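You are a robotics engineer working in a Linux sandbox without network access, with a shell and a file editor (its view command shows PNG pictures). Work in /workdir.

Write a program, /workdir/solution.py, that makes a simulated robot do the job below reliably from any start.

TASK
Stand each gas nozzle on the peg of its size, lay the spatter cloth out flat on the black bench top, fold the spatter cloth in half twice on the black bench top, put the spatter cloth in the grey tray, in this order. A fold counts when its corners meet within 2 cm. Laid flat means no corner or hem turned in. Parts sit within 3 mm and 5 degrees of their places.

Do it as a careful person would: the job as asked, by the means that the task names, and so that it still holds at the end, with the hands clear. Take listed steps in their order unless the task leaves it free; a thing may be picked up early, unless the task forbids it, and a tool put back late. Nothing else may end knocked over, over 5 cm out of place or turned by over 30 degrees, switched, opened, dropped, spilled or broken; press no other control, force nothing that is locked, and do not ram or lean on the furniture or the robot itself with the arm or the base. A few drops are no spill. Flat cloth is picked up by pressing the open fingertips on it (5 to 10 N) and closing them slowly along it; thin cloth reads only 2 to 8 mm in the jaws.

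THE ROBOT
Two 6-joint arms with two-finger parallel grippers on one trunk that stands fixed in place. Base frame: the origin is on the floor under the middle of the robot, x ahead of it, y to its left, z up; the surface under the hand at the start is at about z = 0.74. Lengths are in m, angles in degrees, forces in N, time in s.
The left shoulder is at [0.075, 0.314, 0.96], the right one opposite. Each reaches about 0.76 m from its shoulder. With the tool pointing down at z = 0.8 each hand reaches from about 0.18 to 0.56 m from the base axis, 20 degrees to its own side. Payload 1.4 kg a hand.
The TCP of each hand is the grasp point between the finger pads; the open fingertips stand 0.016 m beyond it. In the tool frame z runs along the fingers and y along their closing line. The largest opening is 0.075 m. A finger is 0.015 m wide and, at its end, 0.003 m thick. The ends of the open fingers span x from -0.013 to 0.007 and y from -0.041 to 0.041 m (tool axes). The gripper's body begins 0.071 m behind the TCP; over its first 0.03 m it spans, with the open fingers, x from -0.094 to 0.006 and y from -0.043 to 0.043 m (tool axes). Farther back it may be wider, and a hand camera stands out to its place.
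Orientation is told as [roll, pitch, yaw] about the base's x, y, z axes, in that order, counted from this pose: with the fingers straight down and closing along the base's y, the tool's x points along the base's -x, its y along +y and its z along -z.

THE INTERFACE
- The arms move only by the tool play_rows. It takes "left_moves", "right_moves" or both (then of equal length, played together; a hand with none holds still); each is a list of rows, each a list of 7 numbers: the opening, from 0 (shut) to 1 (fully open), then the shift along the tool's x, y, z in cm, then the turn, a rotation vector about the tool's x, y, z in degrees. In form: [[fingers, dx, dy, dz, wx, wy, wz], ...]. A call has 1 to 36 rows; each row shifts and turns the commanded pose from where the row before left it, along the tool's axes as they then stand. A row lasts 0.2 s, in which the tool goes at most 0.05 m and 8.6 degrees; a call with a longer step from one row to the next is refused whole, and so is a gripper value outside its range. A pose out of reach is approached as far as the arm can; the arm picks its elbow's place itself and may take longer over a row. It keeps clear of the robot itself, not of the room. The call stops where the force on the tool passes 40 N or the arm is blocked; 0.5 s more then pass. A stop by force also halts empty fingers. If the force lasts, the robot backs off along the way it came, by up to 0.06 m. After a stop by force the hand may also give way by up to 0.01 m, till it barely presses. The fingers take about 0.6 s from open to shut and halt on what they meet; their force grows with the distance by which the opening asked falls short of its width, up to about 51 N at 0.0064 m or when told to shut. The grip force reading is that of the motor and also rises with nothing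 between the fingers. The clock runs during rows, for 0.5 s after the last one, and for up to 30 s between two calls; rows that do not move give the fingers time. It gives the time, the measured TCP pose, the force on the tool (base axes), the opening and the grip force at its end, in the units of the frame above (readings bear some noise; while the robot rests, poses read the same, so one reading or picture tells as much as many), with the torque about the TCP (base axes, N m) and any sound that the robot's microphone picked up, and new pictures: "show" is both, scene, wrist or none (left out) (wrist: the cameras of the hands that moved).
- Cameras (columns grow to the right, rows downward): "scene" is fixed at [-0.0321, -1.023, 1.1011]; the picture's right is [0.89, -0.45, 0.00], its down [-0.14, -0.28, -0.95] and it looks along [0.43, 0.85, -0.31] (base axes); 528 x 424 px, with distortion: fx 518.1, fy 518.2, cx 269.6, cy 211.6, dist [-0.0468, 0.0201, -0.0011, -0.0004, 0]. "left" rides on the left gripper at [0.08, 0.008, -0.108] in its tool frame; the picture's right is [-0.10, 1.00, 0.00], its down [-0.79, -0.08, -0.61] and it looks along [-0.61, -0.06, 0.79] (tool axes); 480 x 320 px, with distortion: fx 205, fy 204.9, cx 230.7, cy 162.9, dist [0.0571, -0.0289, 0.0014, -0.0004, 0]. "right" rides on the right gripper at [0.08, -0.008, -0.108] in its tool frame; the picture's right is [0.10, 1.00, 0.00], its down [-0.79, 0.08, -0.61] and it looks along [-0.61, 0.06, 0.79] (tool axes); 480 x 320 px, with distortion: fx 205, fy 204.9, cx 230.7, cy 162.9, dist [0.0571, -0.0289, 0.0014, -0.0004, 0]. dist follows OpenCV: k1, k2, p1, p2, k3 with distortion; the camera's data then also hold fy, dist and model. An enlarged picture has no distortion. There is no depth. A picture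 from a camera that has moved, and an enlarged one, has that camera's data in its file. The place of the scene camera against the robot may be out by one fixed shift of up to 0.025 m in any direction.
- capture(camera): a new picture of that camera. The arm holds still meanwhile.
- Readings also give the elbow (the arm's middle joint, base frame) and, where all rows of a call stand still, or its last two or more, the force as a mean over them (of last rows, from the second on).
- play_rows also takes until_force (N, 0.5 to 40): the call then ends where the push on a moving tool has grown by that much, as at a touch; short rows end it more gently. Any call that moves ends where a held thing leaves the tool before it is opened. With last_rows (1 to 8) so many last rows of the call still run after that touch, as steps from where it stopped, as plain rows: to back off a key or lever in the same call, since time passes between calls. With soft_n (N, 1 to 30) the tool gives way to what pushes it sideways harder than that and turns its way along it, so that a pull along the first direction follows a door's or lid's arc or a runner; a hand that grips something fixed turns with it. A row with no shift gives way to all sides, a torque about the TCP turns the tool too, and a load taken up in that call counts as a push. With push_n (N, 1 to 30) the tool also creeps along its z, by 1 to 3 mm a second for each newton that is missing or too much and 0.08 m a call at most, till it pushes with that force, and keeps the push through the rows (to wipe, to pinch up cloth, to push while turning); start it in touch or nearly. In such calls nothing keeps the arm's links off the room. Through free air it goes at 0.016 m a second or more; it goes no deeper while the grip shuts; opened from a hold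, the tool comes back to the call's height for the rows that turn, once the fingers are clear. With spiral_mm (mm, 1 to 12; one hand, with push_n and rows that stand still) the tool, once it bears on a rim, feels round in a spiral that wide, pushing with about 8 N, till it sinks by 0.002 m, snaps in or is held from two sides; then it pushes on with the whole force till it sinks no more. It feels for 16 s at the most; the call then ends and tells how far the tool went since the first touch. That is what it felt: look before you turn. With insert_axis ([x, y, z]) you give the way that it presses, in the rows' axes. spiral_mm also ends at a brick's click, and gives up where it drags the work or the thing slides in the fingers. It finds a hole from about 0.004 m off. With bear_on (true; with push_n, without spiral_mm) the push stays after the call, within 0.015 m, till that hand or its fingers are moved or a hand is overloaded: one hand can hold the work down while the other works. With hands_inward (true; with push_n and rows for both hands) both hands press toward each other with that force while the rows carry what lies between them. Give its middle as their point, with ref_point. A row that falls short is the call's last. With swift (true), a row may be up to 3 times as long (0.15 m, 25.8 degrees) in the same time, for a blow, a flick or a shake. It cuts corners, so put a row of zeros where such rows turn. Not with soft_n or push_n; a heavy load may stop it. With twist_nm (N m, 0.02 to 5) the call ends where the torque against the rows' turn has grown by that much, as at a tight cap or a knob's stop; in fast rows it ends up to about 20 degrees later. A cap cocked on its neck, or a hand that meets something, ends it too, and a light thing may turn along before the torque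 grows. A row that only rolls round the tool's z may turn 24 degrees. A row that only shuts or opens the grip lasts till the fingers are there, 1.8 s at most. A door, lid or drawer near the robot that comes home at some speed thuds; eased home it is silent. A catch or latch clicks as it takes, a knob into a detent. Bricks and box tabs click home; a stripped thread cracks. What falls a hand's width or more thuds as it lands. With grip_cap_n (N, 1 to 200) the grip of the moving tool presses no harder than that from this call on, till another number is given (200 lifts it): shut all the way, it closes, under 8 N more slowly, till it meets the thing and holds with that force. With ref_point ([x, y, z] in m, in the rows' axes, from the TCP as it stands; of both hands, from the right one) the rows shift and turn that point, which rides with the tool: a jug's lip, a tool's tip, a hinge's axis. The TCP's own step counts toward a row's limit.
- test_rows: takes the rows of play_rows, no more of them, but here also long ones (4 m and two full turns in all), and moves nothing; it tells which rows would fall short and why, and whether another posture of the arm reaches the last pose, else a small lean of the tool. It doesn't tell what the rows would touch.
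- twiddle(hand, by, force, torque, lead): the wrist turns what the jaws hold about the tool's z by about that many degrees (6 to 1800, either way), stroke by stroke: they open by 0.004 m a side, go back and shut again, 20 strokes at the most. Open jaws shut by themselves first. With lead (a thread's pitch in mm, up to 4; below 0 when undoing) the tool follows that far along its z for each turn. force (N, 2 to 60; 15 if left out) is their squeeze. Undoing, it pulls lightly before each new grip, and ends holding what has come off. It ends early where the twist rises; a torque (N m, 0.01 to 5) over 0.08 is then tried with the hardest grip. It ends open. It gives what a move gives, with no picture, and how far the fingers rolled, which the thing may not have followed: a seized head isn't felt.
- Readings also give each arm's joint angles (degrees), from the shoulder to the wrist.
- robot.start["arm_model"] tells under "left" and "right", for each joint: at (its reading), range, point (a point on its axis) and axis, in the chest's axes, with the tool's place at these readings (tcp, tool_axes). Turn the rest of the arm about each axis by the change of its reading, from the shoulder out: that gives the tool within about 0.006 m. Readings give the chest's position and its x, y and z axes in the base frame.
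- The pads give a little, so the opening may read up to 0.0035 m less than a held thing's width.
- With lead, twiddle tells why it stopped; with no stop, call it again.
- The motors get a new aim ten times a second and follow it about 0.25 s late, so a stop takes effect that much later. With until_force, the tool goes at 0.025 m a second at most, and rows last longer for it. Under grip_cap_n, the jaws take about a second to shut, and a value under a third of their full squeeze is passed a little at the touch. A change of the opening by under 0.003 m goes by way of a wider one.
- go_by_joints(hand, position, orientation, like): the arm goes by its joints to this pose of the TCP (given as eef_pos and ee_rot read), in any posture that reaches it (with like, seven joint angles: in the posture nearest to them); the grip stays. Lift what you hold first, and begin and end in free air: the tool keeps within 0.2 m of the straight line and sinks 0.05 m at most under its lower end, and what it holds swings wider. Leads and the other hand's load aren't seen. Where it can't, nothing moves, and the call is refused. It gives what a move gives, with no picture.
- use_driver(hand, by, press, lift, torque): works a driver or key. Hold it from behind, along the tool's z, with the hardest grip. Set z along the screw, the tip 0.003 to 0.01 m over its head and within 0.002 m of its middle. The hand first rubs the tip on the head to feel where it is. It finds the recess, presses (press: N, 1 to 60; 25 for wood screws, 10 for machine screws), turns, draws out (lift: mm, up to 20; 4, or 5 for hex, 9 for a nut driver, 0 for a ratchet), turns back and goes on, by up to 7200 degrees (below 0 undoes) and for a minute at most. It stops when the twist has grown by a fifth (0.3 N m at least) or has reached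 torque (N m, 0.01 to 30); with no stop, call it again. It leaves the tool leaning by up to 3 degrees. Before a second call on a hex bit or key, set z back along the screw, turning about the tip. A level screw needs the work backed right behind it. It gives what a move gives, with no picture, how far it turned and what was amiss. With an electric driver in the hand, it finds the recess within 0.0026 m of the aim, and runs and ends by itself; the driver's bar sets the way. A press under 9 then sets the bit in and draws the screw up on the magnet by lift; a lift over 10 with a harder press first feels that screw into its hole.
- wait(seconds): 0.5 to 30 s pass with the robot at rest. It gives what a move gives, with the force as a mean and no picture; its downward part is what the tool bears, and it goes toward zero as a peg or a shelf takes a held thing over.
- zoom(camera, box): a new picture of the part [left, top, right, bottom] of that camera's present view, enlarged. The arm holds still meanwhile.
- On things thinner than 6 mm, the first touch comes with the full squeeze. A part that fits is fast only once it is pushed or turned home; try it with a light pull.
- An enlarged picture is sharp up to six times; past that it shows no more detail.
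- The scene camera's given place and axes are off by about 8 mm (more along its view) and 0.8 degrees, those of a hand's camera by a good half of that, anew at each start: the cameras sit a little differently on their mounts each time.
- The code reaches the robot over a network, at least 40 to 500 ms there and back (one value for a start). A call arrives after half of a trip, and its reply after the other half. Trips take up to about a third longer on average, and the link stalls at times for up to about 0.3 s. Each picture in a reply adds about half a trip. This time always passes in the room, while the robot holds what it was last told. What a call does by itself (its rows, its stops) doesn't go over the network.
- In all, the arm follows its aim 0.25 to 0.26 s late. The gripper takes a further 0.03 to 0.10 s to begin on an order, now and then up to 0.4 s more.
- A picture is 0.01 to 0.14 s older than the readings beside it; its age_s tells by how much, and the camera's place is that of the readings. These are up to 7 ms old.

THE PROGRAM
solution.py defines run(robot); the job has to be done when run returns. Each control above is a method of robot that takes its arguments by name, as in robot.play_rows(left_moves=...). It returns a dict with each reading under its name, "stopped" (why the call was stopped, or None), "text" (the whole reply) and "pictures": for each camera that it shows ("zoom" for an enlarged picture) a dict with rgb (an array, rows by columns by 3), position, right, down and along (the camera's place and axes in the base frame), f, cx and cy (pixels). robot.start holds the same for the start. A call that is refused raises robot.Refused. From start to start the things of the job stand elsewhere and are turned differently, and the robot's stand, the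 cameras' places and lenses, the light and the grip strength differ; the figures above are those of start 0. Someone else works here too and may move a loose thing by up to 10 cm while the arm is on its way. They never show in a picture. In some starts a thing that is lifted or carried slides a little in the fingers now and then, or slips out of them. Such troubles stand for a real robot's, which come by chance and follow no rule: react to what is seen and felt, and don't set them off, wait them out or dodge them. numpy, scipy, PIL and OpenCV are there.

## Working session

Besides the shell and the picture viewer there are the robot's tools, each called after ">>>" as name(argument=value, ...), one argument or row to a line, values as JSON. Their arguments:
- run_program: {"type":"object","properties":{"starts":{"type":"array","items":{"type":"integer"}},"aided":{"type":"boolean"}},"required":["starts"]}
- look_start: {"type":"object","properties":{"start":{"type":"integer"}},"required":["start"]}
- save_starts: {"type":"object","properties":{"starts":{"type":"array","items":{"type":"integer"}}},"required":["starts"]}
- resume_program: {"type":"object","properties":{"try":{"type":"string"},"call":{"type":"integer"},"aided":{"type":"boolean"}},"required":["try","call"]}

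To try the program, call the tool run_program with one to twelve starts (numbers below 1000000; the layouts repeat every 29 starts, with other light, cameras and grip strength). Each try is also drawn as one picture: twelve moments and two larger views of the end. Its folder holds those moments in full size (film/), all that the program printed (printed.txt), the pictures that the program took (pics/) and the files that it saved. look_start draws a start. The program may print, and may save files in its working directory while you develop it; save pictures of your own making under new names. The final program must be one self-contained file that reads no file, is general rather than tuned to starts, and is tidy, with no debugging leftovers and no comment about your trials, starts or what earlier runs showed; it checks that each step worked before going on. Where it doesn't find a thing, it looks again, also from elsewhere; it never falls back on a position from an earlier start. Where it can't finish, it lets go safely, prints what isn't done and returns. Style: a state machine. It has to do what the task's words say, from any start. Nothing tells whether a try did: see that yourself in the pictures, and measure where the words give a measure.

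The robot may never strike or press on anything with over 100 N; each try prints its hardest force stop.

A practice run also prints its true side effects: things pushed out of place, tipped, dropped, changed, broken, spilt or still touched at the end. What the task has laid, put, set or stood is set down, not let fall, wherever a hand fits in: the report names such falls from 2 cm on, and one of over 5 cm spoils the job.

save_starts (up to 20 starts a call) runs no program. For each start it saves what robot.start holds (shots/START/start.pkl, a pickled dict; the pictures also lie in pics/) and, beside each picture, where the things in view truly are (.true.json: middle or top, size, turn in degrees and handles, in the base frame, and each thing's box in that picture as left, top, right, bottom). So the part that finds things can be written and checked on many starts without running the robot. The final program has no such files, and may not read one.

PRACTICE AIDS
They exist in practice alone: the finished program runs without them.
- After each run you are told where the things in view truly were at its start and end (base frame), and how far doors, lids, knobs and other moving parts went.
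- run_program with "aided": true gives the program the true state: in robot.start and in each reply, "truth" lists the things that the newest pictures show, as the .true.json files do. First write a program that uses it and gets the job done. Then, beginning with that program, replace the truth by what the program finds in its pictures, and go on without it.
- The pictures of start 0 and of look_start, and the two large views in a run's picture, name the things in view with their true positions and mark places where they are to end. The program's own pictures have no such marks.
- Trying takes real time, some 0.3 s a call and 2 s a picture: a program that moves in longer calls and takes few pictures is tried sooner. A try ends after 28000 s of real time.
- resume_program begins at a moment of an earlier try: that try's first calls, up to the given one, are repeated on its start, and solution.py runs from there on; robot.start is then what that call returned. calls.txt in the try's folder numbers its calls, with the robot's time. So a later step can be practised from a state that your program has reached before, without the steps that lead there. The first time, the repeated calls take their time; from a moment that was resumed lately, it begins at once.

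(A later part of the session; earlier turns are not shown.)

>>> run_program(
  starts=[1,2,3,5,6,10,14,16,17,21,24,28],
  aided=true,
)

```text
start 1: the program ran to its end; ended at 517 s after 269 calls; force stops 0; side effects: none; picture: runs/079_start1/film.png
truly, at the start (base frame, m): ten millimetre gas nozzle middle [0.388, 0.447, 0.756], turned -37.0 degrees; thirteen millimetre gas nozzle middle [0.467, 0.362, 0.758], turned -84.0 degrees; sixteen millimetre gas nozzle middle [0.412, 0.398, 0.759], turned -49.0 degrees; nineteen millimetre gas nozzle middle [0.491, 0.42, 0.761], turned -2.0 degrees; twenty-two millimetre gas nozzle middle [0.573, 0.395, 0.762], turned 152.0 degrees; twenty-five millimetre gas nozzle middle [0.499, 0.472, 0.763], turned 113.0 degrees; spatter cloth middle [0.43, 0.041, 0.745], its own corners [[0.397, 0.009, 0.744], [0.306, -0.185, 0.741], [0.324, -0.053, 0.742], [0.591, 0.266, 0.765]], 51% lying open; black bench top top [0.55, 0.02, 0.74], turned -90.0 degrees; grey tray top [0.436, -0.385, 0.744], turned -109.0 degrees
truly, at the end (base frame, m): ten millimetre gas nozzle middle [0.388, 0.447, 0.756], turned -37.0 degrees; thirteen millimetre gas nozzle middle [0.467, 0.362, 0.758], turned -84.0 degrees; sixteen millimetre gas nozzle middle [0.412, 0.398, 0.759], turned -49.0 degrees; nineteen millimetre gas nozzle middle [0.491, 0.42, 0.761], turned -2.0 degrees; twenty-two millimetre gas nozzle middle [0.573, 0.395, 0.762], turned 152.0 degrees; twenty-five millimetre gas nozzle middle [0.499, 0.472, 0.763], turned 113.0 degrees; spatter cloth middle [0.426, -0.388, 0.748], its own corners [[0.394, -0.266, 0.75], [0.399, -0.262, 0.745], [0.401, -0.252, 0.747], [0.409, -0.249, 0.75]], 28% lying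 open; black bench top top [0.55, 0.02, 0.74], turned -90.0 degrees; grey tray top [0.436, -0.385, 0.744], turned -109.0 degrees; grey tray middle [0.436, -0.385, 0.757], turned -109.0 degrees; wide bush middle [0.395, 0.84, 0.757], turned -90.0 degrees
comb 0.044
#74 L[-10,-2,-1,3] s[426,367,452,356]b10 x[-16,-7]339 2.2 2.2 2.2/2.2
#111 L[0,2,-3,4] s[439,369,451,359]b6 x[-29,-7]335 2.2/2.2
#135 f1 [-7,11][-6,10] imb[0,1] s[173,440,179,458]b9 turn_l 2.5/2.5
#194 f2 y-16 M17 [-2,4,9][15,5,8][9,7,3] 2.9/5.0
#213  w M17 [11,4,6][17,3,5][10,7,3]
#225  w M20 [13,3,7][19,1,6][11,7,3]
#247 q M19 [10,2,7][19,1,5][12,5,3] s[163,206,182,225]b43 put_in
#268 tray M23 [-5,3,10][16,-5,10][10,2,7] out126 seen121 11.5
real 1011

start 2: the program ran to its end; ended at 403 s after 229 calls; force stops 0; side effects: none; picture: runs/079_start2/film.png
truly, at the start (base frame, m): ten millimetre gas nozzle middle [0.421, 0.461, 0.756], turned -51.0 degrees; thirteen millimetre gas nozzle middle [0.381, 0.414, 0.758], turned 133.0 degrees; sixteen millimetre gas nozzle middle [0.37, 0.327, 0.759], turned -24.0 degrees; nineteen millimetre gas nozzle middle [0.494, 0.387, 0.761], turned 112.0 degrees; twenty-two millimetre gas nozzle middle [0.334, 0.464, 0.762], turned -111.0 degrees; twenty-five millimetre gas nozzle middle [0.301, 0.36, 0.763], turned 32.0 degrees; spatter cloth middle [0.414, -0.014, 0.745], its own corners [[0.381, -0.046, 0.744], [0.294, -0.241, 0.741], [0.309, -0.109, 0.742], [0.571, 0.214, 0.765]], 52% lying open; black bench top top [0.55, -0.03, 0.74], turned -90.0 degrees; grey tray top [0.408, -0.443, 0.744], turned -104.0 degrees; wide bush middle [0.395, 0.79, 0.757], turned -90.0 degrees; corner boss middle [0.45, 0.79, 0.757], turned -90.0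 degrees; wide bush middle [0.395, 0.84, 0.757], turned -90.0 degrees; slotted top plate middle [0.32, 0.885, 0.766], turned -90.0 degrees; corner boss middle [0.5, 0.79, 0.757], turned -90.0 degrees
truly, at the end (base frame, m): ten millimetre gas nozzle middle [0.421, 0.461, 0.756], turned -51.0 degrees; thirteen millimetre gas nozzle middle [0.381, 0.414, 0.758], turned 133.0 degrees; nineteen millimetre gas nozzle middle [0.494, 0.387, 0.761], turned 112.0 degrees; twenty-two millimetre gas nozzle middle [0.334, 0.464, 0.762], turned -111.0 degrees; twenty-five millimetre gas nozzle middle [0.301, 0.36, 0.763], turned 32.0 degrees; spatter cloth middle [0.434, 0.022, 0.744], its own corners [[0.57, 0.035, 0.754], [0.556, 0.026, 0.741], [0.567, 0.024, 0.743], [0.578, 0.035, 0.743]], 27% lying open; black bench top top [0.55, -0.03, 0.74], turned -90.0 degrees; grey tray top [0.408, -0.443, 0.744], turned -104.0 degrees; grey tray middle [0.408, -0.443, 0.757], turned -104.0 degrees; wide bush middle [0.395, 0.79, 0.757], turned -90.0 degrees; corner boss middle [0.45, 0.79, 0.757], turned -90.0 degrees
shed 0.044
#44 L[-22,-40,-7,0] s[425,330,442,351]b7 x[-42,-8]304 2.2 2.5
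#80 L[-4,-2,-6,0] s[437,359,450,346]b11 x[-39,-18]320 2.5/2.2
#106 f1 [-9,8][-3,4] imb[-5,3] s[178,443,176,441]b14 turn_l 2.2/2.2
#155 f2 y-35 M19 [5,15,12][6,15,5][4,3,2] 3.9/5.0
#174  w M20 [8,15,11][9,17,4][7,4,2]
#186  w M22 [8,16,13][11,18,4][8,5,3]
#192 q M22 [7,17,13][10,19,4][8,5,3] s[201,191,187,183]b39 wipe
#210  w M24 [8,15,13][14,19,4][9,4,3]
#222  w M24 [7,15,14][14,20,4][10,4,3]
#228 q M24 [6,15,14][13,20,3][10,5,3] s[203,189,187,184]b33 wipe
Not done: fold the cloth twice; put the cloth in the tray
real 812

start 3: the program ran to its end; ended at 412 s after 209 calls; force stops 0; side effects: none; picture: runs/079_start3/film.png
truly, at the start (base frame, m): ten millimetre gas nozzle middle [0.576, 0.411, 0.756], turned 22.0 degrees; thirteen millimetre gas nozzle middle [0.347, 0.555, 0.758], turned 43.0 degrees; sixteen millimetre gas nozzle middle [0.516, 0.437, 0.759], turned 3.0 degrees; nineteen millimetre gas nozzle middle [0.486, 0.507, 0.761], turned 97.0 degrees; twenty-two millimetre gas nozzle middle [0.401, 0.509, 0.762], turned -118.0 degrees; twenty-five millimetre gas nozzle middle [0.506, 0.582, 0.763], turned 49.0 degrees; spatter cloth middle [0.509, 0.082, 0.745], its own corners [[0.477, 0.049, 0.744], [0.394, -0.148, 0.741], [0.406, -0.016, 0.742], [0.662, 0.312, 0.765]], 51% lying open; black bench top top [0.6, 0.07, 0.74], turned -90.0 degrees; grey tray top [0.519, -0.32, 0.744], turned -85.0 degrees
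truly, at the end (base frame, m): ten millimetre gas nozzle middle [0.576, 0.411, 0.756], turned 22.0 degrees; sixteen millimetre gas nozzle middle [0.516, 0.437, 0.759], turned 3.0 degrees; nineteen millimetre gas nozzle middle [0.486, 0.507, 0.761], turned 97.0 degrees; twenty-two millimetre gas nozzle middle [0.401, 0.509, 0.762], turned -118.0 degrees; twenty-five millimetre gas nozzle middle [0.506, 0.582, 0.763], turned 49.0 degrees; spatter cloth middle [0.401, 0.062, 0.742], its own corners [[0.319, 0.285, 0.744], [0.324, -0.134, 0.743], [0.565, -0.159, 0.741], [0.558, 0.278, 0.741]], 86% lying open; black bench top top [0.6, 0.07, 0.74], turned -90.0 degrees; grey tray top [0.519, -0.32, 0.744], turned -85.0 degrees; grey tray middle [0.519, -0.32, 0.757], turned -85.0 degrees
comb 0.031
#67 L[0,1,-1,3] s[443,362,446,360]b8 x[-22,-6]338 2.2 2.4 2.2/2.2
fold_first: the cloth is not held at its middle
#96 L[-10,-83,1,-64] s[428,270,447,289]b7 x[-5,22]285 2.2/2.1
#130 L[-6,-121,-57,-90] s[412,271,436,284]b14 x[324,302]70 2.2/0.0 2.2
#158 L[0,-136,-57,-94] s[424,281,442,284]b15 x[273,255]31 3.4/2.2
#178 L[-37,-128,-14,-181] s[408,284,443,247]b7 x[72,69]265 2.4/2.4
#208 L[-21,-108,-3,-111] s[436,301,442,296]b10 x[27,32]269 2.1/2.2
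Not done: lay the cloth flat; fold the cloth once; fold the cloth twice; put the cloth in the tray
real 905

start 5: the program ran to its end; ended at 307 s after 193 calls; force stops 0; side effects: none; picture: runs/079_start5/film.png
truly, at the start (base frame, m): ten millimetre gas nozzle middle [0.416, 0.41, 0.756], turned 133.0 degrees; thirteen millimetre gas nozzle middle [0.365, 0.492, 0.758], turned -154.0 degrees; sixteen millimetre gas nozzle middle [0.306, 0.417, 0.759], turned -116.0 degrees; nineteen millimetre gas nozzle middle [0.567, 0.499, 0.761], turned -131.0 degrees; twenty-two millimetre gas nozzle middle [0.473, 0.343, 0.762], turned -62.0 degrees; twenty-five millimetre gas nozzle middle [0.604, 0.345, 0.763], turned -87.0 degrees; spatter cloth middle [0.462, -0.047, 0.745], its own corners [[0.424, -0.073, 0.744], [0.306, -0.252, 0.741], [0.343, -0.124, 0.742], [0.654, 0.153, 0.765]], 52% lying open; black bench top top [0.6, -0.03, 0.74], turned -90.0 degrees; grey tray top [0.469, -0.455, 0.744], turned -95.0 degrees; wide bush middle [0.445, 0.79, 0.757], turned -90.0 degrees; corner boss middle [0.5, 0.79, 0.757], turned -90.0 degrees
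truly, at the end (base frame, m): ten millimetre gas nozzle middle [0.416, 0.41, 0.756], turned 133.0 degrees; thirteen millimetre gas nozzle middle [0.365, 0.492, 0.758], turned -154.0 degrees; sixteen millimetre gas nozzle middle [0.306, 0.417, 0.759], turned -116.0 degrees; nineteen millimetre gas nozzle middle [0.567, 0.499, 0.761], turned -131.0 degrees; twenty-two millimetre gas nozzle middle [0.473, 0.343, 0.762], turned -62.0 degrees; twenty-five millimetre gas nozzle middle [0.604, 0.345, 0.763], turned -87.0 degrees; spatter cloth middle [0.439, -0.465, 0.749], its own corners [[0.362, -0.369, 0.751], [0.366, -0.348, 0.745], [0.352, -0.343, 0.747], [0.371, -0.365, 0.75]], 27% lying open; black bench top top [0.6, -0.03, 0.74], turned -90.0 degrees; grey tray top [0.469, -0.455, 0.744], turned -95.0 degrees; grey tray middle [0.469, -0.455, 0.757], turned -95.0 degrees; wide bush middle [0.445, 0.79, 0.757], turned -90.0 degrees
shed 0.031
#46 L[-16,0,0,2] s[428,353,448,356]b3 x[-56,-7]318 2.7 2.7
#68 f1 [-5,4][-31,23] imb[-2,0] s[182,439,176,452]b9 turn_l 2.3/2.3
#118 f2 y-11 M45 [20,26,14][24,24,14][23,39,3] 2.7/2.3
#137  w M46 [28,15,11][29,10,9][32,33,1]
#149  w M51 [29,14,9][29,10,7][34,38,1]
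#172 q M50 [29,15,9][30,8,7][35,36,1] s[185,216,173,215]b13 put_in
#192 tray M29 [-21,1,11][-16,-7,10][3,15,7] out98 seen129 6.8
real 639

start 6: the program ran to its end; ended at 381 s after 236 calls; force stops 0; side effects: none; picture: runs/079_start6/film.png
truly, at the start (base frame, m): ten millimetre gas nozzle middle [0.524, 0.439, 0.756], turned 126.0 degrees; thirteen millimetre gas nozzle middle [0.65, 0.454, 0.758], turned 172.0 degrees; sixteen millimetre gas nozzle middle [0.439, 0.428, 0.759], turned -138.0 degrees; nineteen millimetre gas nozzle middle [0.31, 0.47, 0.761], turned 123.0 degrees; twenty-two millimetre gas nozzle middle [0.426, 0.492, 0.762], turned -53.0 degrees; twenty-five millimetre gas nozzle middle [0.329, 0.597, 0.763], turned 134.0 degrees; spatter cloth middle [0.445, 0.08, 0.745], its own corners [[0.406, 0.056, 0.744], [0.279, -0.116, 0.741], [0.322, 0.01, 0.742], [0.648, 0.268, 0.765]], 51% lying open; black bench top top [0.6, 0.07, 0.74], turned -90.0 degrees; grey tray top [0.451, -0.37, 0.744], turned -90.0 degrees; grey tray middle [0.451, -0.37, 0.757], turned -90.0 degrees
truly, at the end (base frame, m): ten millimetre gas nozzle middle [0.524, 0.439, 0.756], turned 126.0 degrees; thirteen millimetre gas nozzle middle [0.65, 0.454, 0.758], turned 172.0 degrees; sixteen millimetre gas nozzle middle [0.439, 0.428, 0.759], turned -138.0 degrees; nineteen millimetre gas nozzle middle [0.31, 0.47, 0.761], turned 123.0 degrees; twenty-two millimetre gas nozzle middle [0.426, 0.492, 0.762], turned -53.0 degrees; twenty-five millimetre gas nozzle middle [0.329, 0.597, 0.763], turned 134.0 degrees; spatter cloth middle [0.438, -0.389, 0.749], its own corners [[0.363, -0.295, 0.76], [0.37, -0.273, 0.745], [0.367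, -0.27, 0.746], [0.369, -0.273, 0.758]], 27% lying open; black bench top top [0.6, 0.07, 0.74], turned -90.0 degrees; grey tray top [0.451, -0.37, 0.744], turned -90.0 degrees; grey tray middle [0.451, -0.37, 0.757], turned -90.0 degrees
comb 0.044
#42 L[-16,-3,-3,1] s[422,344,442,351]b6 x[-40,-6]325 2.3 2.3
#75 L[-2,-28,-7,3] s[442,350,443,354]b5 x[-32,-13]315 2.6/2.6
#101 f1 [-6,8][-2,7] imb[-1,2] s[176,438,174,449]b10 turn_l 2.3/2.3
#161 f2 y-11 M154 [-123,-82,5][2,3,15][4,4,3] 2.3/6.6
#180  w M109 [-94,-6,27][13,8,10][6,4,3]
#192  w M17 [9,-2,15][13,7,10][6,4,3]
#214 q M16 [8,-1,13][12,6,10][6,4,3] s[200,215,186,212]b7 put_in
#235 tray M29 [-22,7,20][0,1,18][3,3,6] out109 seen139 3.3
real 801

start 10: the program ran to its end; ended at 432 s after 228 calls; force stops 0; side effects: none; picture: runs/079_start10/film.png
truly, at the start (base frame, m): ten millimetre gas nozzle middle [0.449, 0.48, 0.756], turned 47.0 degrees; thirteen millimetre gas nozzle middle [0.584, 0.433, 0.758], turned 77.0 degrees; sixteen millimetre gas nozzle middle [0.323, 0.357, 0.759], turned -120.0 degrees; nineteen millimetre gas nozzle middle [0.382, 0.352, 0.761], turned 14.0 degrees; twenty-two millimetre gas nozzle middle [0.637, 0.454, 0.762], turned 86.0 degrees; twenty-five millimetre gas nozzle middle [0.469, 0.361, 0.763], turned 137.0 degrees; spatter cloth middle [0.44, -0.046, 0.745], its own corners [[0.4, -0.069, 0.744], [0.267, -0.236, 0.741], [0.315, -0.112, 0.742], [0.649, 0.135, 0.765]], 52% lying open; black bench top top [0.6, -0.03, 0.74], turned -90.0 degrees; grey tray top [0.508, -0.455, 0.744], turned -92.0 degrees
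truly, at the end (base frame, m): ten millimetre gas nozzle middle [0.449, 0.48, 0.756], turned 47.0 degrees; thirteen millimetre gas nozzle middle [0.584, 0.433, 0.758], turned 77.0 degrees; sixteen millimetre gas nozzle middle [0.323, 0.357, 0.759], turned -120.0 degrees; nineteen millimetre gas nozzle middle [0.382, 0.352, 0.761], turned 14.0 degrees; twenty-two millimetre gas nozzle middle [0.637, 0.454, 0.762], turned 86.0 degrees; twenty-five millimetre gas nozzle middle [0.469, 0.361, 0.763], turned 137.0 degrees; spatter cloth middle [0.484, -0.462, 0.748], its own corners [[0.394, -0.366, 0.748], [0.407, -0.355, 0.745], [0.404, -0.352, 0.747], [0.395, -0.363, 0.747]], 26% lying open; black bench top top [0.6, -0.03, 0.74], turned -90.0 degrees; grey tray top [0.508, -0.455, 0.744], turned -92.0 degrees; grey tray middle [0.508, -0.455, 0.757], turned -92.0 degrees; wide bush middle [0.445, 0.79, 0.757], turned -90.0 degrees
shed 0.044
#44 L[-14,-5,-95,-40] s[416,357,380,358]b5 x[-41,-5]301 2.3 2.3
#83 L[0,0,-7,5] s[437,357,434,365]b10 x[-21,-13]336 2.3/2.3
#105 f1 [-5,11][1,10] imb[-2,8] s[178,436,177,451]b9 turn_l 2.3/2.3
#154 f2 y-15 M19 [-10,-3,8][1,8,10][8,1,3] 2.3/5.9
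#173  w M14 [7,11,3][4,10,2][7,2,3]
#185  w M15 [11,10,3][4,9,2][8,1,3]
#208 q M10 [8,6,3][4,9,2][8,1,3] s[174,211,178,217]b12 put_in
#227 tray M17 [-13,11,8][-10,11,7][3,3,7] out101 seen116 12.9
real 892

start 14: the program ran to its end; ended at 426 s after 207 calls; force stops 0; side effects: none; picture: runs/079_start14/film.png
truly, at the start (base frame, m): ten millimetre gas nozzle middle [0.405, 0.496, 0.756], turned 58.0 degrees; thirteen millimetre gas nozzle middle [0.295, 0.395, 0.758], turned -3.0 degrees; sixteen millimetre gas nozzle middle [0.34, 0.44, 0.759], turned -85.0 degrees; nineteen millimetre gas nozzle middle [0.488, 0.425, 0.761], turned 105.0 degrees; twenty-two millimetre gas nozzle middle [0.538, 0.446, 0.762], turned 90.0 degrees; twenty-five millimetre gas nozzle middle [0.411, 0.404, 0.763], turned 34.0 degrees; spatter cloth middle [0.346, 0.026, 0.745], its own corners [[0.308, 0.0, 0.744], [0.187, -0.177, 0.741], [0.226, -0.05, 0.742], [0.541, 0.222, 0.765]], 52% lying open; black bench top top [0.5, 0.02, 0.74], turned -90.0 degrees; grey tray top [0.422, -0.388, 0.744], turned -93.0 degrees; wide bush middle [0.345, 0.84, 0.757], turned -90.0 degrees; corner boss middle [0.4, 0.84, 0.757], turned -90.0 degrees; wide bush middle [0.345, 0.89, 0.757], turned -90.0 degrees
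truly, at the end (base frame, m): ten millimetre gas nozzle middle [0.405, 0.496, 0.756], turned 58.0 degrees; thirteen millimetre gas nozzle middle [0.295, 0.395, 0.758], turned -3.0 degrees; sixteen millimetre gas nozzle middle [0.34, 0.44, 0.759], turned -85.0 degrees; nineteen millimetre gas nozzle middle [0.488, 0.425, 0.761], turned 105.0 degrees; twenty-two millimetre gas nozzle middle [0.538, 0.446, 0.762], turned 90.0 degrees; twenty-five millimetre gas nozzle middle [0.411, 0.404, 0.763], turned 34.0 degrees; spatter cloth middle [0.353, 0.011, 0.743], its own corners [[0.269, 0.212, 0.751], [0.245, -0.198, 0.743], [0.487, -0.203, 0.741], [0.44, 0.216, 0.741]], 79% lying open; black bench top top [0.5, 0.02, 0.74], turned -90.0 degrees; grey tray top [0.422, -0.388, 0.744], turned -93.0 degrees; grey tray middle [0.422, -0.388, 0.757], turned -93.0 degrees; wide bush middle [0.345, 0.84, 0.757], turned -90.0 degrees; corner boss middle [0.4, 0.84, 0.757], turned -90.0 degrees
comb 0.031
#46 L[-23,1,-1,-5] s[420,356,446,342]b7 x[-38,3]329 2.2 2.3
#84 L[-25,-42,-4,-4] s[410,337,446,347]b3 x[-9,-6]320 2.3/2.3
#107 L[-2,-126,-63,-109] s[416,266,441,269]b8 x[309,292]70 2.4/2.4
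#139 L[0,-138,-48,-162] s[410,272,440,258]b8 x[254,238]47 2.4/2.2
#173 L[-38,-103,-11,-177] s[411,300,445,262]b8 x[67,76]281 2.3/0.0 1.9
#206 L[-29,-108,-18,-179] s[409,287,436,259]b11 x[44,20]239 2.5/4.7
Not done: lay the cloth flat; fold the cloth once; fold the cloth twice; put the cloth in the tray
real 919

start 16: the program ran to its end; ended at 340 s after 204 calls; force stops 0; side effects: none; picture: runs/079_start16/film.png
truly, at the start (base frame, m): ten millimetre gas nozzle middle [0.509, 0.462, 0.756], turned 104.0 degrees; thirteen millimetre gas nozzle middle [0.572, 0.454, 0.758], turned 134.0 degrees; sixteen millimetre gas nozzle middle [0.584, 0.519, 0.759], turned -167.0 degrees; nineteen millimetre gas nozzle middle [0.449, 0.542, 0.761], turned -46.0 degrees; twenty-two millimetre gas nozzle middle [0.389, 0.542, 0.762], turned -120.0 degrees; twenty-five millimetre gas nozzle middle [0.351, 0.387, 0.763], turned 68.0 degrees; spatter cloth middle [0.45, 0.046, 0.745], its own corners [[0.417, 0.014, 0.744], [0.323, -0.178, 0.741], [0.342, -0.046, 0.742], [0.614, 0.269, 0.765]], 51% lying open; black bench top top [0.6, 0.02, 0.74], turned -90.0 degrees; grey tray top [0.45, -0.38, 0.744], turned -72.0 degrees; wide bush middle [0.445, 0.84, 0.757], turned -90.0 degrees; grey tray middle [0.45, -0.38, 0.757], turned -72.0 degrees
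truly, at the end (base frame, m): ten millimetre gas nozzle middle [0.509, 0.462, 0.756], turned 104.0 degrees; thirteen millimetre gas nozzle middle [0.572, 0.454, 0.758], turned 134.0 degrees; sixteen millimetre gas nozzle middle [0.584, 0.519, 0.759], turned -167.0 degrees; nineteen millimetre gas nozzle middle [0.449, 0.542, 0.761], turned -46.0 degrees; twenty-five millimetre gas nozzle middle [0.351, 0.387, 0.763], turned 68.0 degrees; spatter cloth middle [0.452, 0.019, 0.741], its own corners [[0.262, 0.24, 0.741], [0.282, -0.199, 0.741], [0.595, -0.193, 0.741], [0.616, 0.243, 0.741]], 98% lying open; black bench top top [0.6, 0.02, 0.74], turned -90.0 degrees; grey tray top [0.45, -0.38, 0.744], turned -72.0 degrees; grey tray middle [0.45, -0.38, 0.757], turned -72.0 degrees
shed 0.031
#47 L[-20,-6,-1,0] s[411,353,446,350]b7 x[-46,-14]316 2.3 3.0
#76 L[-3,-34,-5,4] s[442,337,441,357]b5 x[-29,-26]307 2.6/2.6
#105 L[-2,-34,-4,4] s[441,337,438,356]b8 x[-30,-22]309 2.3/2.3
#135 L[0,-37,-3,5] s[442,332,442,358]b7 x[-28,-16]312 2.3/2.3
#169 L[-1,-34,-2,4] s[440,332,443,362]b5 x[-35,-24]305 2.3/2.3
#203 L[-1,-37,-3,4] s[440,331,444,361]b5 x[-37,-17]306 2.3/2.3
Not done: lay the cloth flat; fold the cloth once; fold the cloth twice; put the cloth in the tray
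real 679

start 17: the program ran to its end; ended at 494 s after 270 calls; force stops 0; side effects: none; picture: runs/079_start17/film.png
truly, at the start (base frame, m): ten millimetre gas nozzle middle [0.581, 0.482, 0.756], turned 22.0 degrees; thirteen millimetre gas nozzle middle [0.456, 0.399, 0.758], turned -76.0 degrees; sixteen millimetre gas nozzle middle [0.408, 0.298, 0.759], turned 171.0 degrees; nineteen millimetre gas nozzle middle [0.53, 0.393, 0.761], turned 13.0 degrees; twenty-two millimetre gas nozzle middle [0.595, 0.36, 0.762], turned 129.0 degrees; twenty-five millimetre gas nozzle middle [0.286, 0.37, 0.763], turned 22.0 degrees; spatter cloth middle [0.406, -0.053, 0.745], its own corners [[0.367, -0.079, 0.744], [0.246, -0.255, 0.741], [0.285, -0.128, 0.742], [0.602, 0.142, 0.765]], 52% lying open; black bench top top [0.55, -0.08, 0.74], turned -90.0 degrees; grey tray top [0.437, -0.46, 0.744], turned -85.0 degrees; wide bush middle [0.395, 0.74, 0.757], turned -90.0 degrees; corner boss middle [0.45, 0.74, 0.757], turned -90.0 degrees; wide bush middle [0.395, 0.79, 0.757], turned -90.0 degrees; slotted top plate middle [0.32, 0.835, 0.766], turned -90.0 degrees; corner boss middle [0.5, 0.74, 0.757], turned -90.0 degrees; corner boss middle [0.45, 0.79, 0.757], turned -90.0 degrees; grey tray middle [0.437, -0.46, 0.757], turned -85.0 degrees
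truly, at the end (base frame, m): ten millimetre gas nozzle middle [0.581, 0.482, 0.756], turned 22.0 degrees; thirteen millimetre gas nozzle middle [0.456, 0.399, 0.758], turned -76.0 degrees; sixteen millimetre gas nozzle middle [0.408, 0.298, 0.759], turned 171.0 degrees; nineteen millimetre gas nozzle middle [0.53, 0.393, 0.761], turned 13.0 degrees; twenty-two millimetre gas nozzle middle [0.595, 0.36, 0.762], turned 129.0 degrees; spatter cloth middle [0.329, -0.065, 0.742], its own corners [[0.485, 0.16, 0.741], [0.484, -0.278, 0.742], [0.3, -0.261, 0.749], [0.284, 0.129, 0.742]], 77% lying open; black bench top top [0.55, -0.08, 0.74], turned -90.0 degrees; grey tray top [0.437, -0.46, 0.744], turned -85.0 degrees; grey tray middle [0.437, -0.46, 0.757], turned -85.0 degrees; wide bush middle [0.395, 0.74, 0.757], turned -90.0 degrees; corner boss middle [0.45, 0.74, 0.757], turned -90.0 degrees; corner boss middle [0.5, 0.74, 0.757], turned -90.0 degrees; corner boss middle [0.45, 0.79, 0.757], turned -90.0 degrees
comb 0.044
#42 L[-16,-4,-1,-10] s[424,359,451,343]b15 x[-37,3]324 2.0 2.3
#82 L[0,-37,-5,4] s[445,337,444,352]b15 x[-18,-22]313 2.3/2.3
#139 L[-1,-36,-4,4] s[443,340,451,362]b5 x[-24,-26]309 0.0/1.9 2.3
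fold_first: the cloth is not held at its middle
#166 L[-15,-64,0,-69] s[424,291,448,285]b8 x[1,-6]281 2.6/2.6
#198 L[-6,-125,-45,-142] s[422,261,440,264]b9 x[270,305]72 2.4/0.0 2.4
#233 L[-2,-160,-42,-124] s[431,269,449,283]b5 x[259,241]43 2.4/2.4
#269 L[-2,-165,-50,-147] s[436,270,447,268]b4 x[243,242]50 2.3/2.1
Not done: lay the cloth flat; fold the cloth once; fold the cloth twice; put the cloth in the tray
real 949

start 21: the program ran to its end; ended at 277 s after 139 calls; force stops 0; side effects: none; picture: runs/079_start21/film.png
truly, at the start (base frame, m): ten millimetre gas nozzle middle [0.378, 0.471, 0.756], turned 170.0 degrees; thirteen millimetre gas nozzle middle [0.285, 0.463, 0.758], turned 46.0 degrees; sixteen millimetre gas nozzle middle [0.468, 0.596, 0.759], turned -119.0 degrees; nineteen millimetre gas nozzle middle [0.408, 0.623, 0.761], turned 20.0 degrees; twenty-two millimetre gas nozzle middle [0.387, 0.542, 0.762], turned 0.0 degrees; twenty-five millimetre gas nozzle middle [0.571, 0.507, 0.763], turned -29.0 degrees; spatter cloth middle [0.515, 0.141, 0.745], its own corners [[0.477, 0.116, 0.744], [0.351, -0.058, 0.741], [0.393, 0.073, 0.742], [0.729, 0.32, 0.752]], 52% lying open; black bench top top [0.6, 0.12, 0.74], turned -90.0 degrees; grey tray top [0.555, -0.311, 0.744], turned -92.0 degrees
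truly, at the end (base frame, m): ten millimetre gas nozzle middle [0.378, 0.471, 0.756], turned 170.0 degrees; thirteen millimetre gas nozzle middle [0.285, 0.463, 0.758], turned 46.0 degrees; sixteen millimetre gas nozzle middle [0.468, 0.596, 0.759], turned -119.0 degrees; nineteen millimetre gas nozzle middle [0.408, 0.623, 0.761], turned 20.0 degrees; twenty-two millimetre gas nozzle middle [0.387, 0.542, 0.762], turned 0.0 degrees; twenty-five millimetre gas nozzle middle [0.571, 0.507, 0.763], turned -29.0 degrees; spatter cloth middle [0.346, 0.111, 0.746], its own corners [[0.545, 0.205, 0.746], [0.347, -0.069, 0.745], [0.468, 0.018, 0.743], [0.326, 0.328, 0.741]], 52% lying open; black bench top top [0.6, 0.12, 0.74], turned -90.0 degrees; grey tray top [0.555, -0.311, 0.744], turned -92.0 degrees; grey tray middle [0.555, -0.311, 0.757], turned -92.0 degrees
shed 0.044
lay_flat: a move was stopped: stopped in row 2 (left hand): the arm was blocked; the commanded pose is now the measured one
#42 L[-113,-106,-233,-36] s[336,298,340,299]b202 x[8,57]233 3.2 3.0
#71 L[-155,-155,-66,-73] s[465,230,468,259]b165 x[242,61]130 2.9/4.0
lay_flat: the hands do not get to their places
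#81 L[-155,-155,-66,-73] s[462,225,466,258]b150 x[242,61]130
#106 L[-141,-186,-79,-99] s[453,220,456,266]b138 x[230,58]116 2.1/3.0
lay_flat: a corner of the cloth is not where it was
#117 L[-141,-186,-79,-99] s[450,269,450,269]b120 x[230,58]116
#138 L[-102,-201,-99,-99] s[373,290,404,287]b133 x[252,54]104 2.9/2.7
Not done: lay the cloth flat; fold the cloth once; fold the cloth twice; put the cloth in the tray
real 597

start 24: the program ran to its end; ended at 452 s after 244 calls; force stops 0; side effects: none; picture: runs/079_start24/film.png
truly, at the start (base frame, m): ten millimetre gas nozzle middle [0.445, 0.476, 0.756], turned -54.0 degrees; thirteen millimetre gas nozzle middle [0.465, 0.385, 0.758], turned 42.0 degrees; sixteen millimetre gas nozzle middle [0.304, 0.328, 0.759], turned -142.0 degrees; nineteen millimetre gas nozzle middle [0.616, 0.382, 0.761], turned 107.0 degrees; twenty-two millimetre gas nozzle middle [0.546, 0.419, 0.762], turned 110.0 degrees; twenty-five millimetre gas nozzle middle [0.381, 0.366, 0.763], turned -153.0 degrees; spatter cloth middle [0.501, -0.042, 0.745], its own corners [[0.464, -0.07, 0.744], [0.352, -0.252, 0.741], [0.384, -0.123, 0.742], [0.686, 0.163, 0.765]], 52% lying open; black bench top top [0.6, -0.03, 0.74], turned -90.0 degrees; grey tray top [0.484, -0.429, 0.744], turned -70.0 degrees; grey tray middle [0.484, -0.429, 0.757], turned -70.0 degrees; wide bush middle [0.445, 0.79, 0.757], turned -90.0 degrees
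truly, at the end (base frame, m): ten millimetre gas nozzle middle [0.445, 0.476, 0.756], turned -54.0 degrees; thirteen millimetre gas nozzle middle [0.465, 0.385, 0.758], turned 42.0 degrees; sixteen millimetre gas nozzle middle [0.304, 0.328, 0.759], turned -142.0 degrees; nineteen millimetre gas nozzle middle [0.616, 0.382, 0.761], turned 107.0 degrees; twenty-two millimetre gas nozzle middle [0.546, 0.419, 0.762], turned 110.0 degrees; twenty-five millimetre gas nozzle middle [0.381, 0.366, 0.763], turned -153.0 degrees; spatter cloth middle [0.494, -0.437, 0.748], its own corners [[0.375, -0.373, 0.748], [0.39, -0.363, 0.745], [0.38, -0.359, 0.746], [0.376, -0.369, 0.747]], 28% lying open; black bench top top [0.6, -0.03, 0.74], turned -90.0 degrees; grey tray top [0.484, -0.429, 0.744], turned -70.0 degrees; grey tray middle [0.484, -0.429, 0.757], turned -70.0 degrees; wide bush middle [0.445, 0.79, 0.757], turned -90.0 degrees
comb 0.031
#50 L[-17,-1,-4,-2] s[421,353,445,348]b4 x[-42,0]326 2.0 2.4
#81 L[-1,3,-2,4] s[437,360,445,359]b6 x[-31,-19]328 1.9/2.4
#107 f1 [-6,10][-8,9] imb[0,0] s[176,437,174,458]b8 turn_l 2.6/2.6
#170 f2 y-13 M13 [-4,7,5][-4,12,3][7,8,3] 3.1/2.0
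#190  w M17 [0,17,4][-2,15,3][8,8,3]
#202  w M18 [1,17,4][0,16,3][9,8,3]
#225 q M18 [-1,17,4][0,16,3][9,8,3] s[197,218,190,207]b11 put_in
#243 tray M18 [-7,17,8][-3,15,7][6,9,6] out101 seen122 11.9
real 894

start 28: the program ran to its end; ended at 419 s after 257 calls; force stops 1, the hardest at 40 N; side effects: none; picture: runs/079_start28/film.png
truly, at the start (base frame, m): ten millimetre gas nozzle middle [0.365, 0.436, 0.756], turned 17.0 degrees; thirteen millimetre gas nozzle middle [0.541, 0.446, 0.758], turned 177.0 degrees; sixteen millimetre gas nozzle middle [0.304, 0.436, 0.759], turned -139.0 degrees; nineteen millimetre gas nozzle middle [0.586, 0.397, 0.761], turned -110.0 degrees; twenty-two millimetre gas nozzle middle [0.429, 0.44, 0.762], turned -164.0 degrees; twenty-five millimetre gas nozzle middle [0.559, 0.498, 0.763], turned 62.0 degrees; spatter cloth middle [0.492, 0.013, 0.745], its own corners [[0.466, -0.02, 0.744], [0.397, -0.228, 0.745], [0.397, -0.09, 0.742], [0.623, 0.258, 0.764]], 52% lying open; black bench top top [0.6, 0.02, 0.74], turned -90.0 degrees; grey tray top [0.488, -0.378, 0.744], turned -104.0 degrees; wide bush middle [0.445, 0.84, 0.757], turned -90.0 degrees
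truly, at the end (base frame, m): ten millimetre gas nozzle middle [0.365, 0.436, 0.756], turned 17.0 degrees; thirteen millimetre gas nozzle middle [0.541, 0.446, 0.758], turned 177.0 degrees; sixteen millimetre gas nozzle middle [0.304, 0.436, 0.759], turned -139.0 degrees; nineteen millimetre gas nozzle middle [0.586, 0.397, 0.761], turned -110.0 degrees; twenty-two millimetre gas nozzle middle [0.429, 0.44, 0.762], turned -164.0 degrees; twenty-five millimetre gas nozzle middle [0.559, 0.498, 0.763], turned 62.0 degrees; spatter cloth middle [0.472, 0.167, 0.753], its own corners [[0.393, 0.061, 0.797], [0.503, 0.088, 0.747], [0.602, 0.036, 0.741], [0.532, 0.199, 0.745]], 29% lying open; black bench top top [0.6, 0.02, 0.74], turned -90.0 degrees; grey tray top [0.494, -0.057, 0.744], turned -124.0 degrees
shed 0.031
#54 L[-266,-122,-226,-10] s[248,255,291,289]b14 x[-31,12]274 2.6/0.0 4.9
lay_flat: the hands do not get to their places
#61 L[-266,-122,-226,-10] s[252,290,289,297]b19 x[-31,12]274
#94 L[-270,-119,-259,-66] s[342,304,308,249]b56 x[-61,36]231 2.1/5.2
lay_flat: a corner of the cloth is not where it was
#129 L[-330,-267,-270,-105] s[288,276,286,299]b113 x[97,201]271 2.1
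lay_flat: the fingers get no hold on the cloth
#191 L[-326,-256,-264,-134] s[257,286,277,288]b82 x[103,213]273 1.6/0.0 0.0 0.0
lay_flat: the fingers get no hold on the cloth
#256 L[-327,-238,-263,-154] s[257,259,253,282]b78 x[102,212]276 4.7/0.0 0.0 0.0
Not done: lay the cloth flat; fold the cloth once; fold the cloth twice; put the cloth in the tray
real 1029
```

```bash
cd /workdir; ls src dev runs | head -150; wc -l src/*.py
```

```text
dev:
ab.py
base.py
cal1.py
cal2.py
cal21.pkl
cal3.pkl
cal3.py
cal4.py
cal5.py
cal6.py
cal7.py
cal8.py
cal9.py
cals
crop.py
e1.py
e2.py
e3.py
fit0.py
hemtest.py
hook.py
last.sh
lg.py
lib.py
lint.py
m.py
mont.py
off.py
pk.py
plot.py
sel.py
st1.py
st2.py
summ.py
top.py
tr.py
var
var_y10.txt
var_y10b.txt
var_y11.txt
var_y12.txt
var_y13.txt
var_y14.txt
var_y15.txt
vis.py
x.sh
x1.py
x10.py
x11.py
x12.py
x13.py
x14.py
x15.py
x16.py
x2.py
x3.py
x4.py
x5.py
x6.py
x7.py
x8.py
x9.py
xlib.py
y.sh
y1.py
y10.py
y11.py
y12.py
y13.py
y14.py
y15.py
y16.py
y17.py
y18.py
y19.py
y2.py
y20.py
y21.py
y3.py
y4.py
y5.py
y6.py
y7.py
y8.py
y9.py
ycl.py
yj.py
ylib.py

runs:
002_start1
004_start21
005_start21
006_start21
007_start21
008_start15
008_start18
008_start7
009_start1
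009_start24
010_start1
010_start14
010_start25
011_start14
011_start21
011_start27
012_start1
012_start14
012_start25
013_start1
013_start14
013_start24
014_start14
015_start1
015_start14
015_start24
016_start14
016_start24
017_start14
017_start24
018_start1
018_start14
018_start24
019_start1
020_start1
020_start14
020_start21
020_start24
020_start28
020_start3
021_start1
021_start14
021_start21
021_start24
021_start28
021_start3
022_start14
022_start21
023_start1
023_start14
023_start21
023_start24
023_start3
024_start1
024_start10
024_start14
024_start16
024_start21
024_start24
   109 src/10_head.py
   384 src/20_vision.py
   258 src/25_cloth.py
   361 src/30_arm.py
   153 src/40_hands.py
    73 src/50_survey.py
   198 src/60_nozzles.py
   579 src/70_cloth.py
   156 src/90_job.py
  2271 total
```

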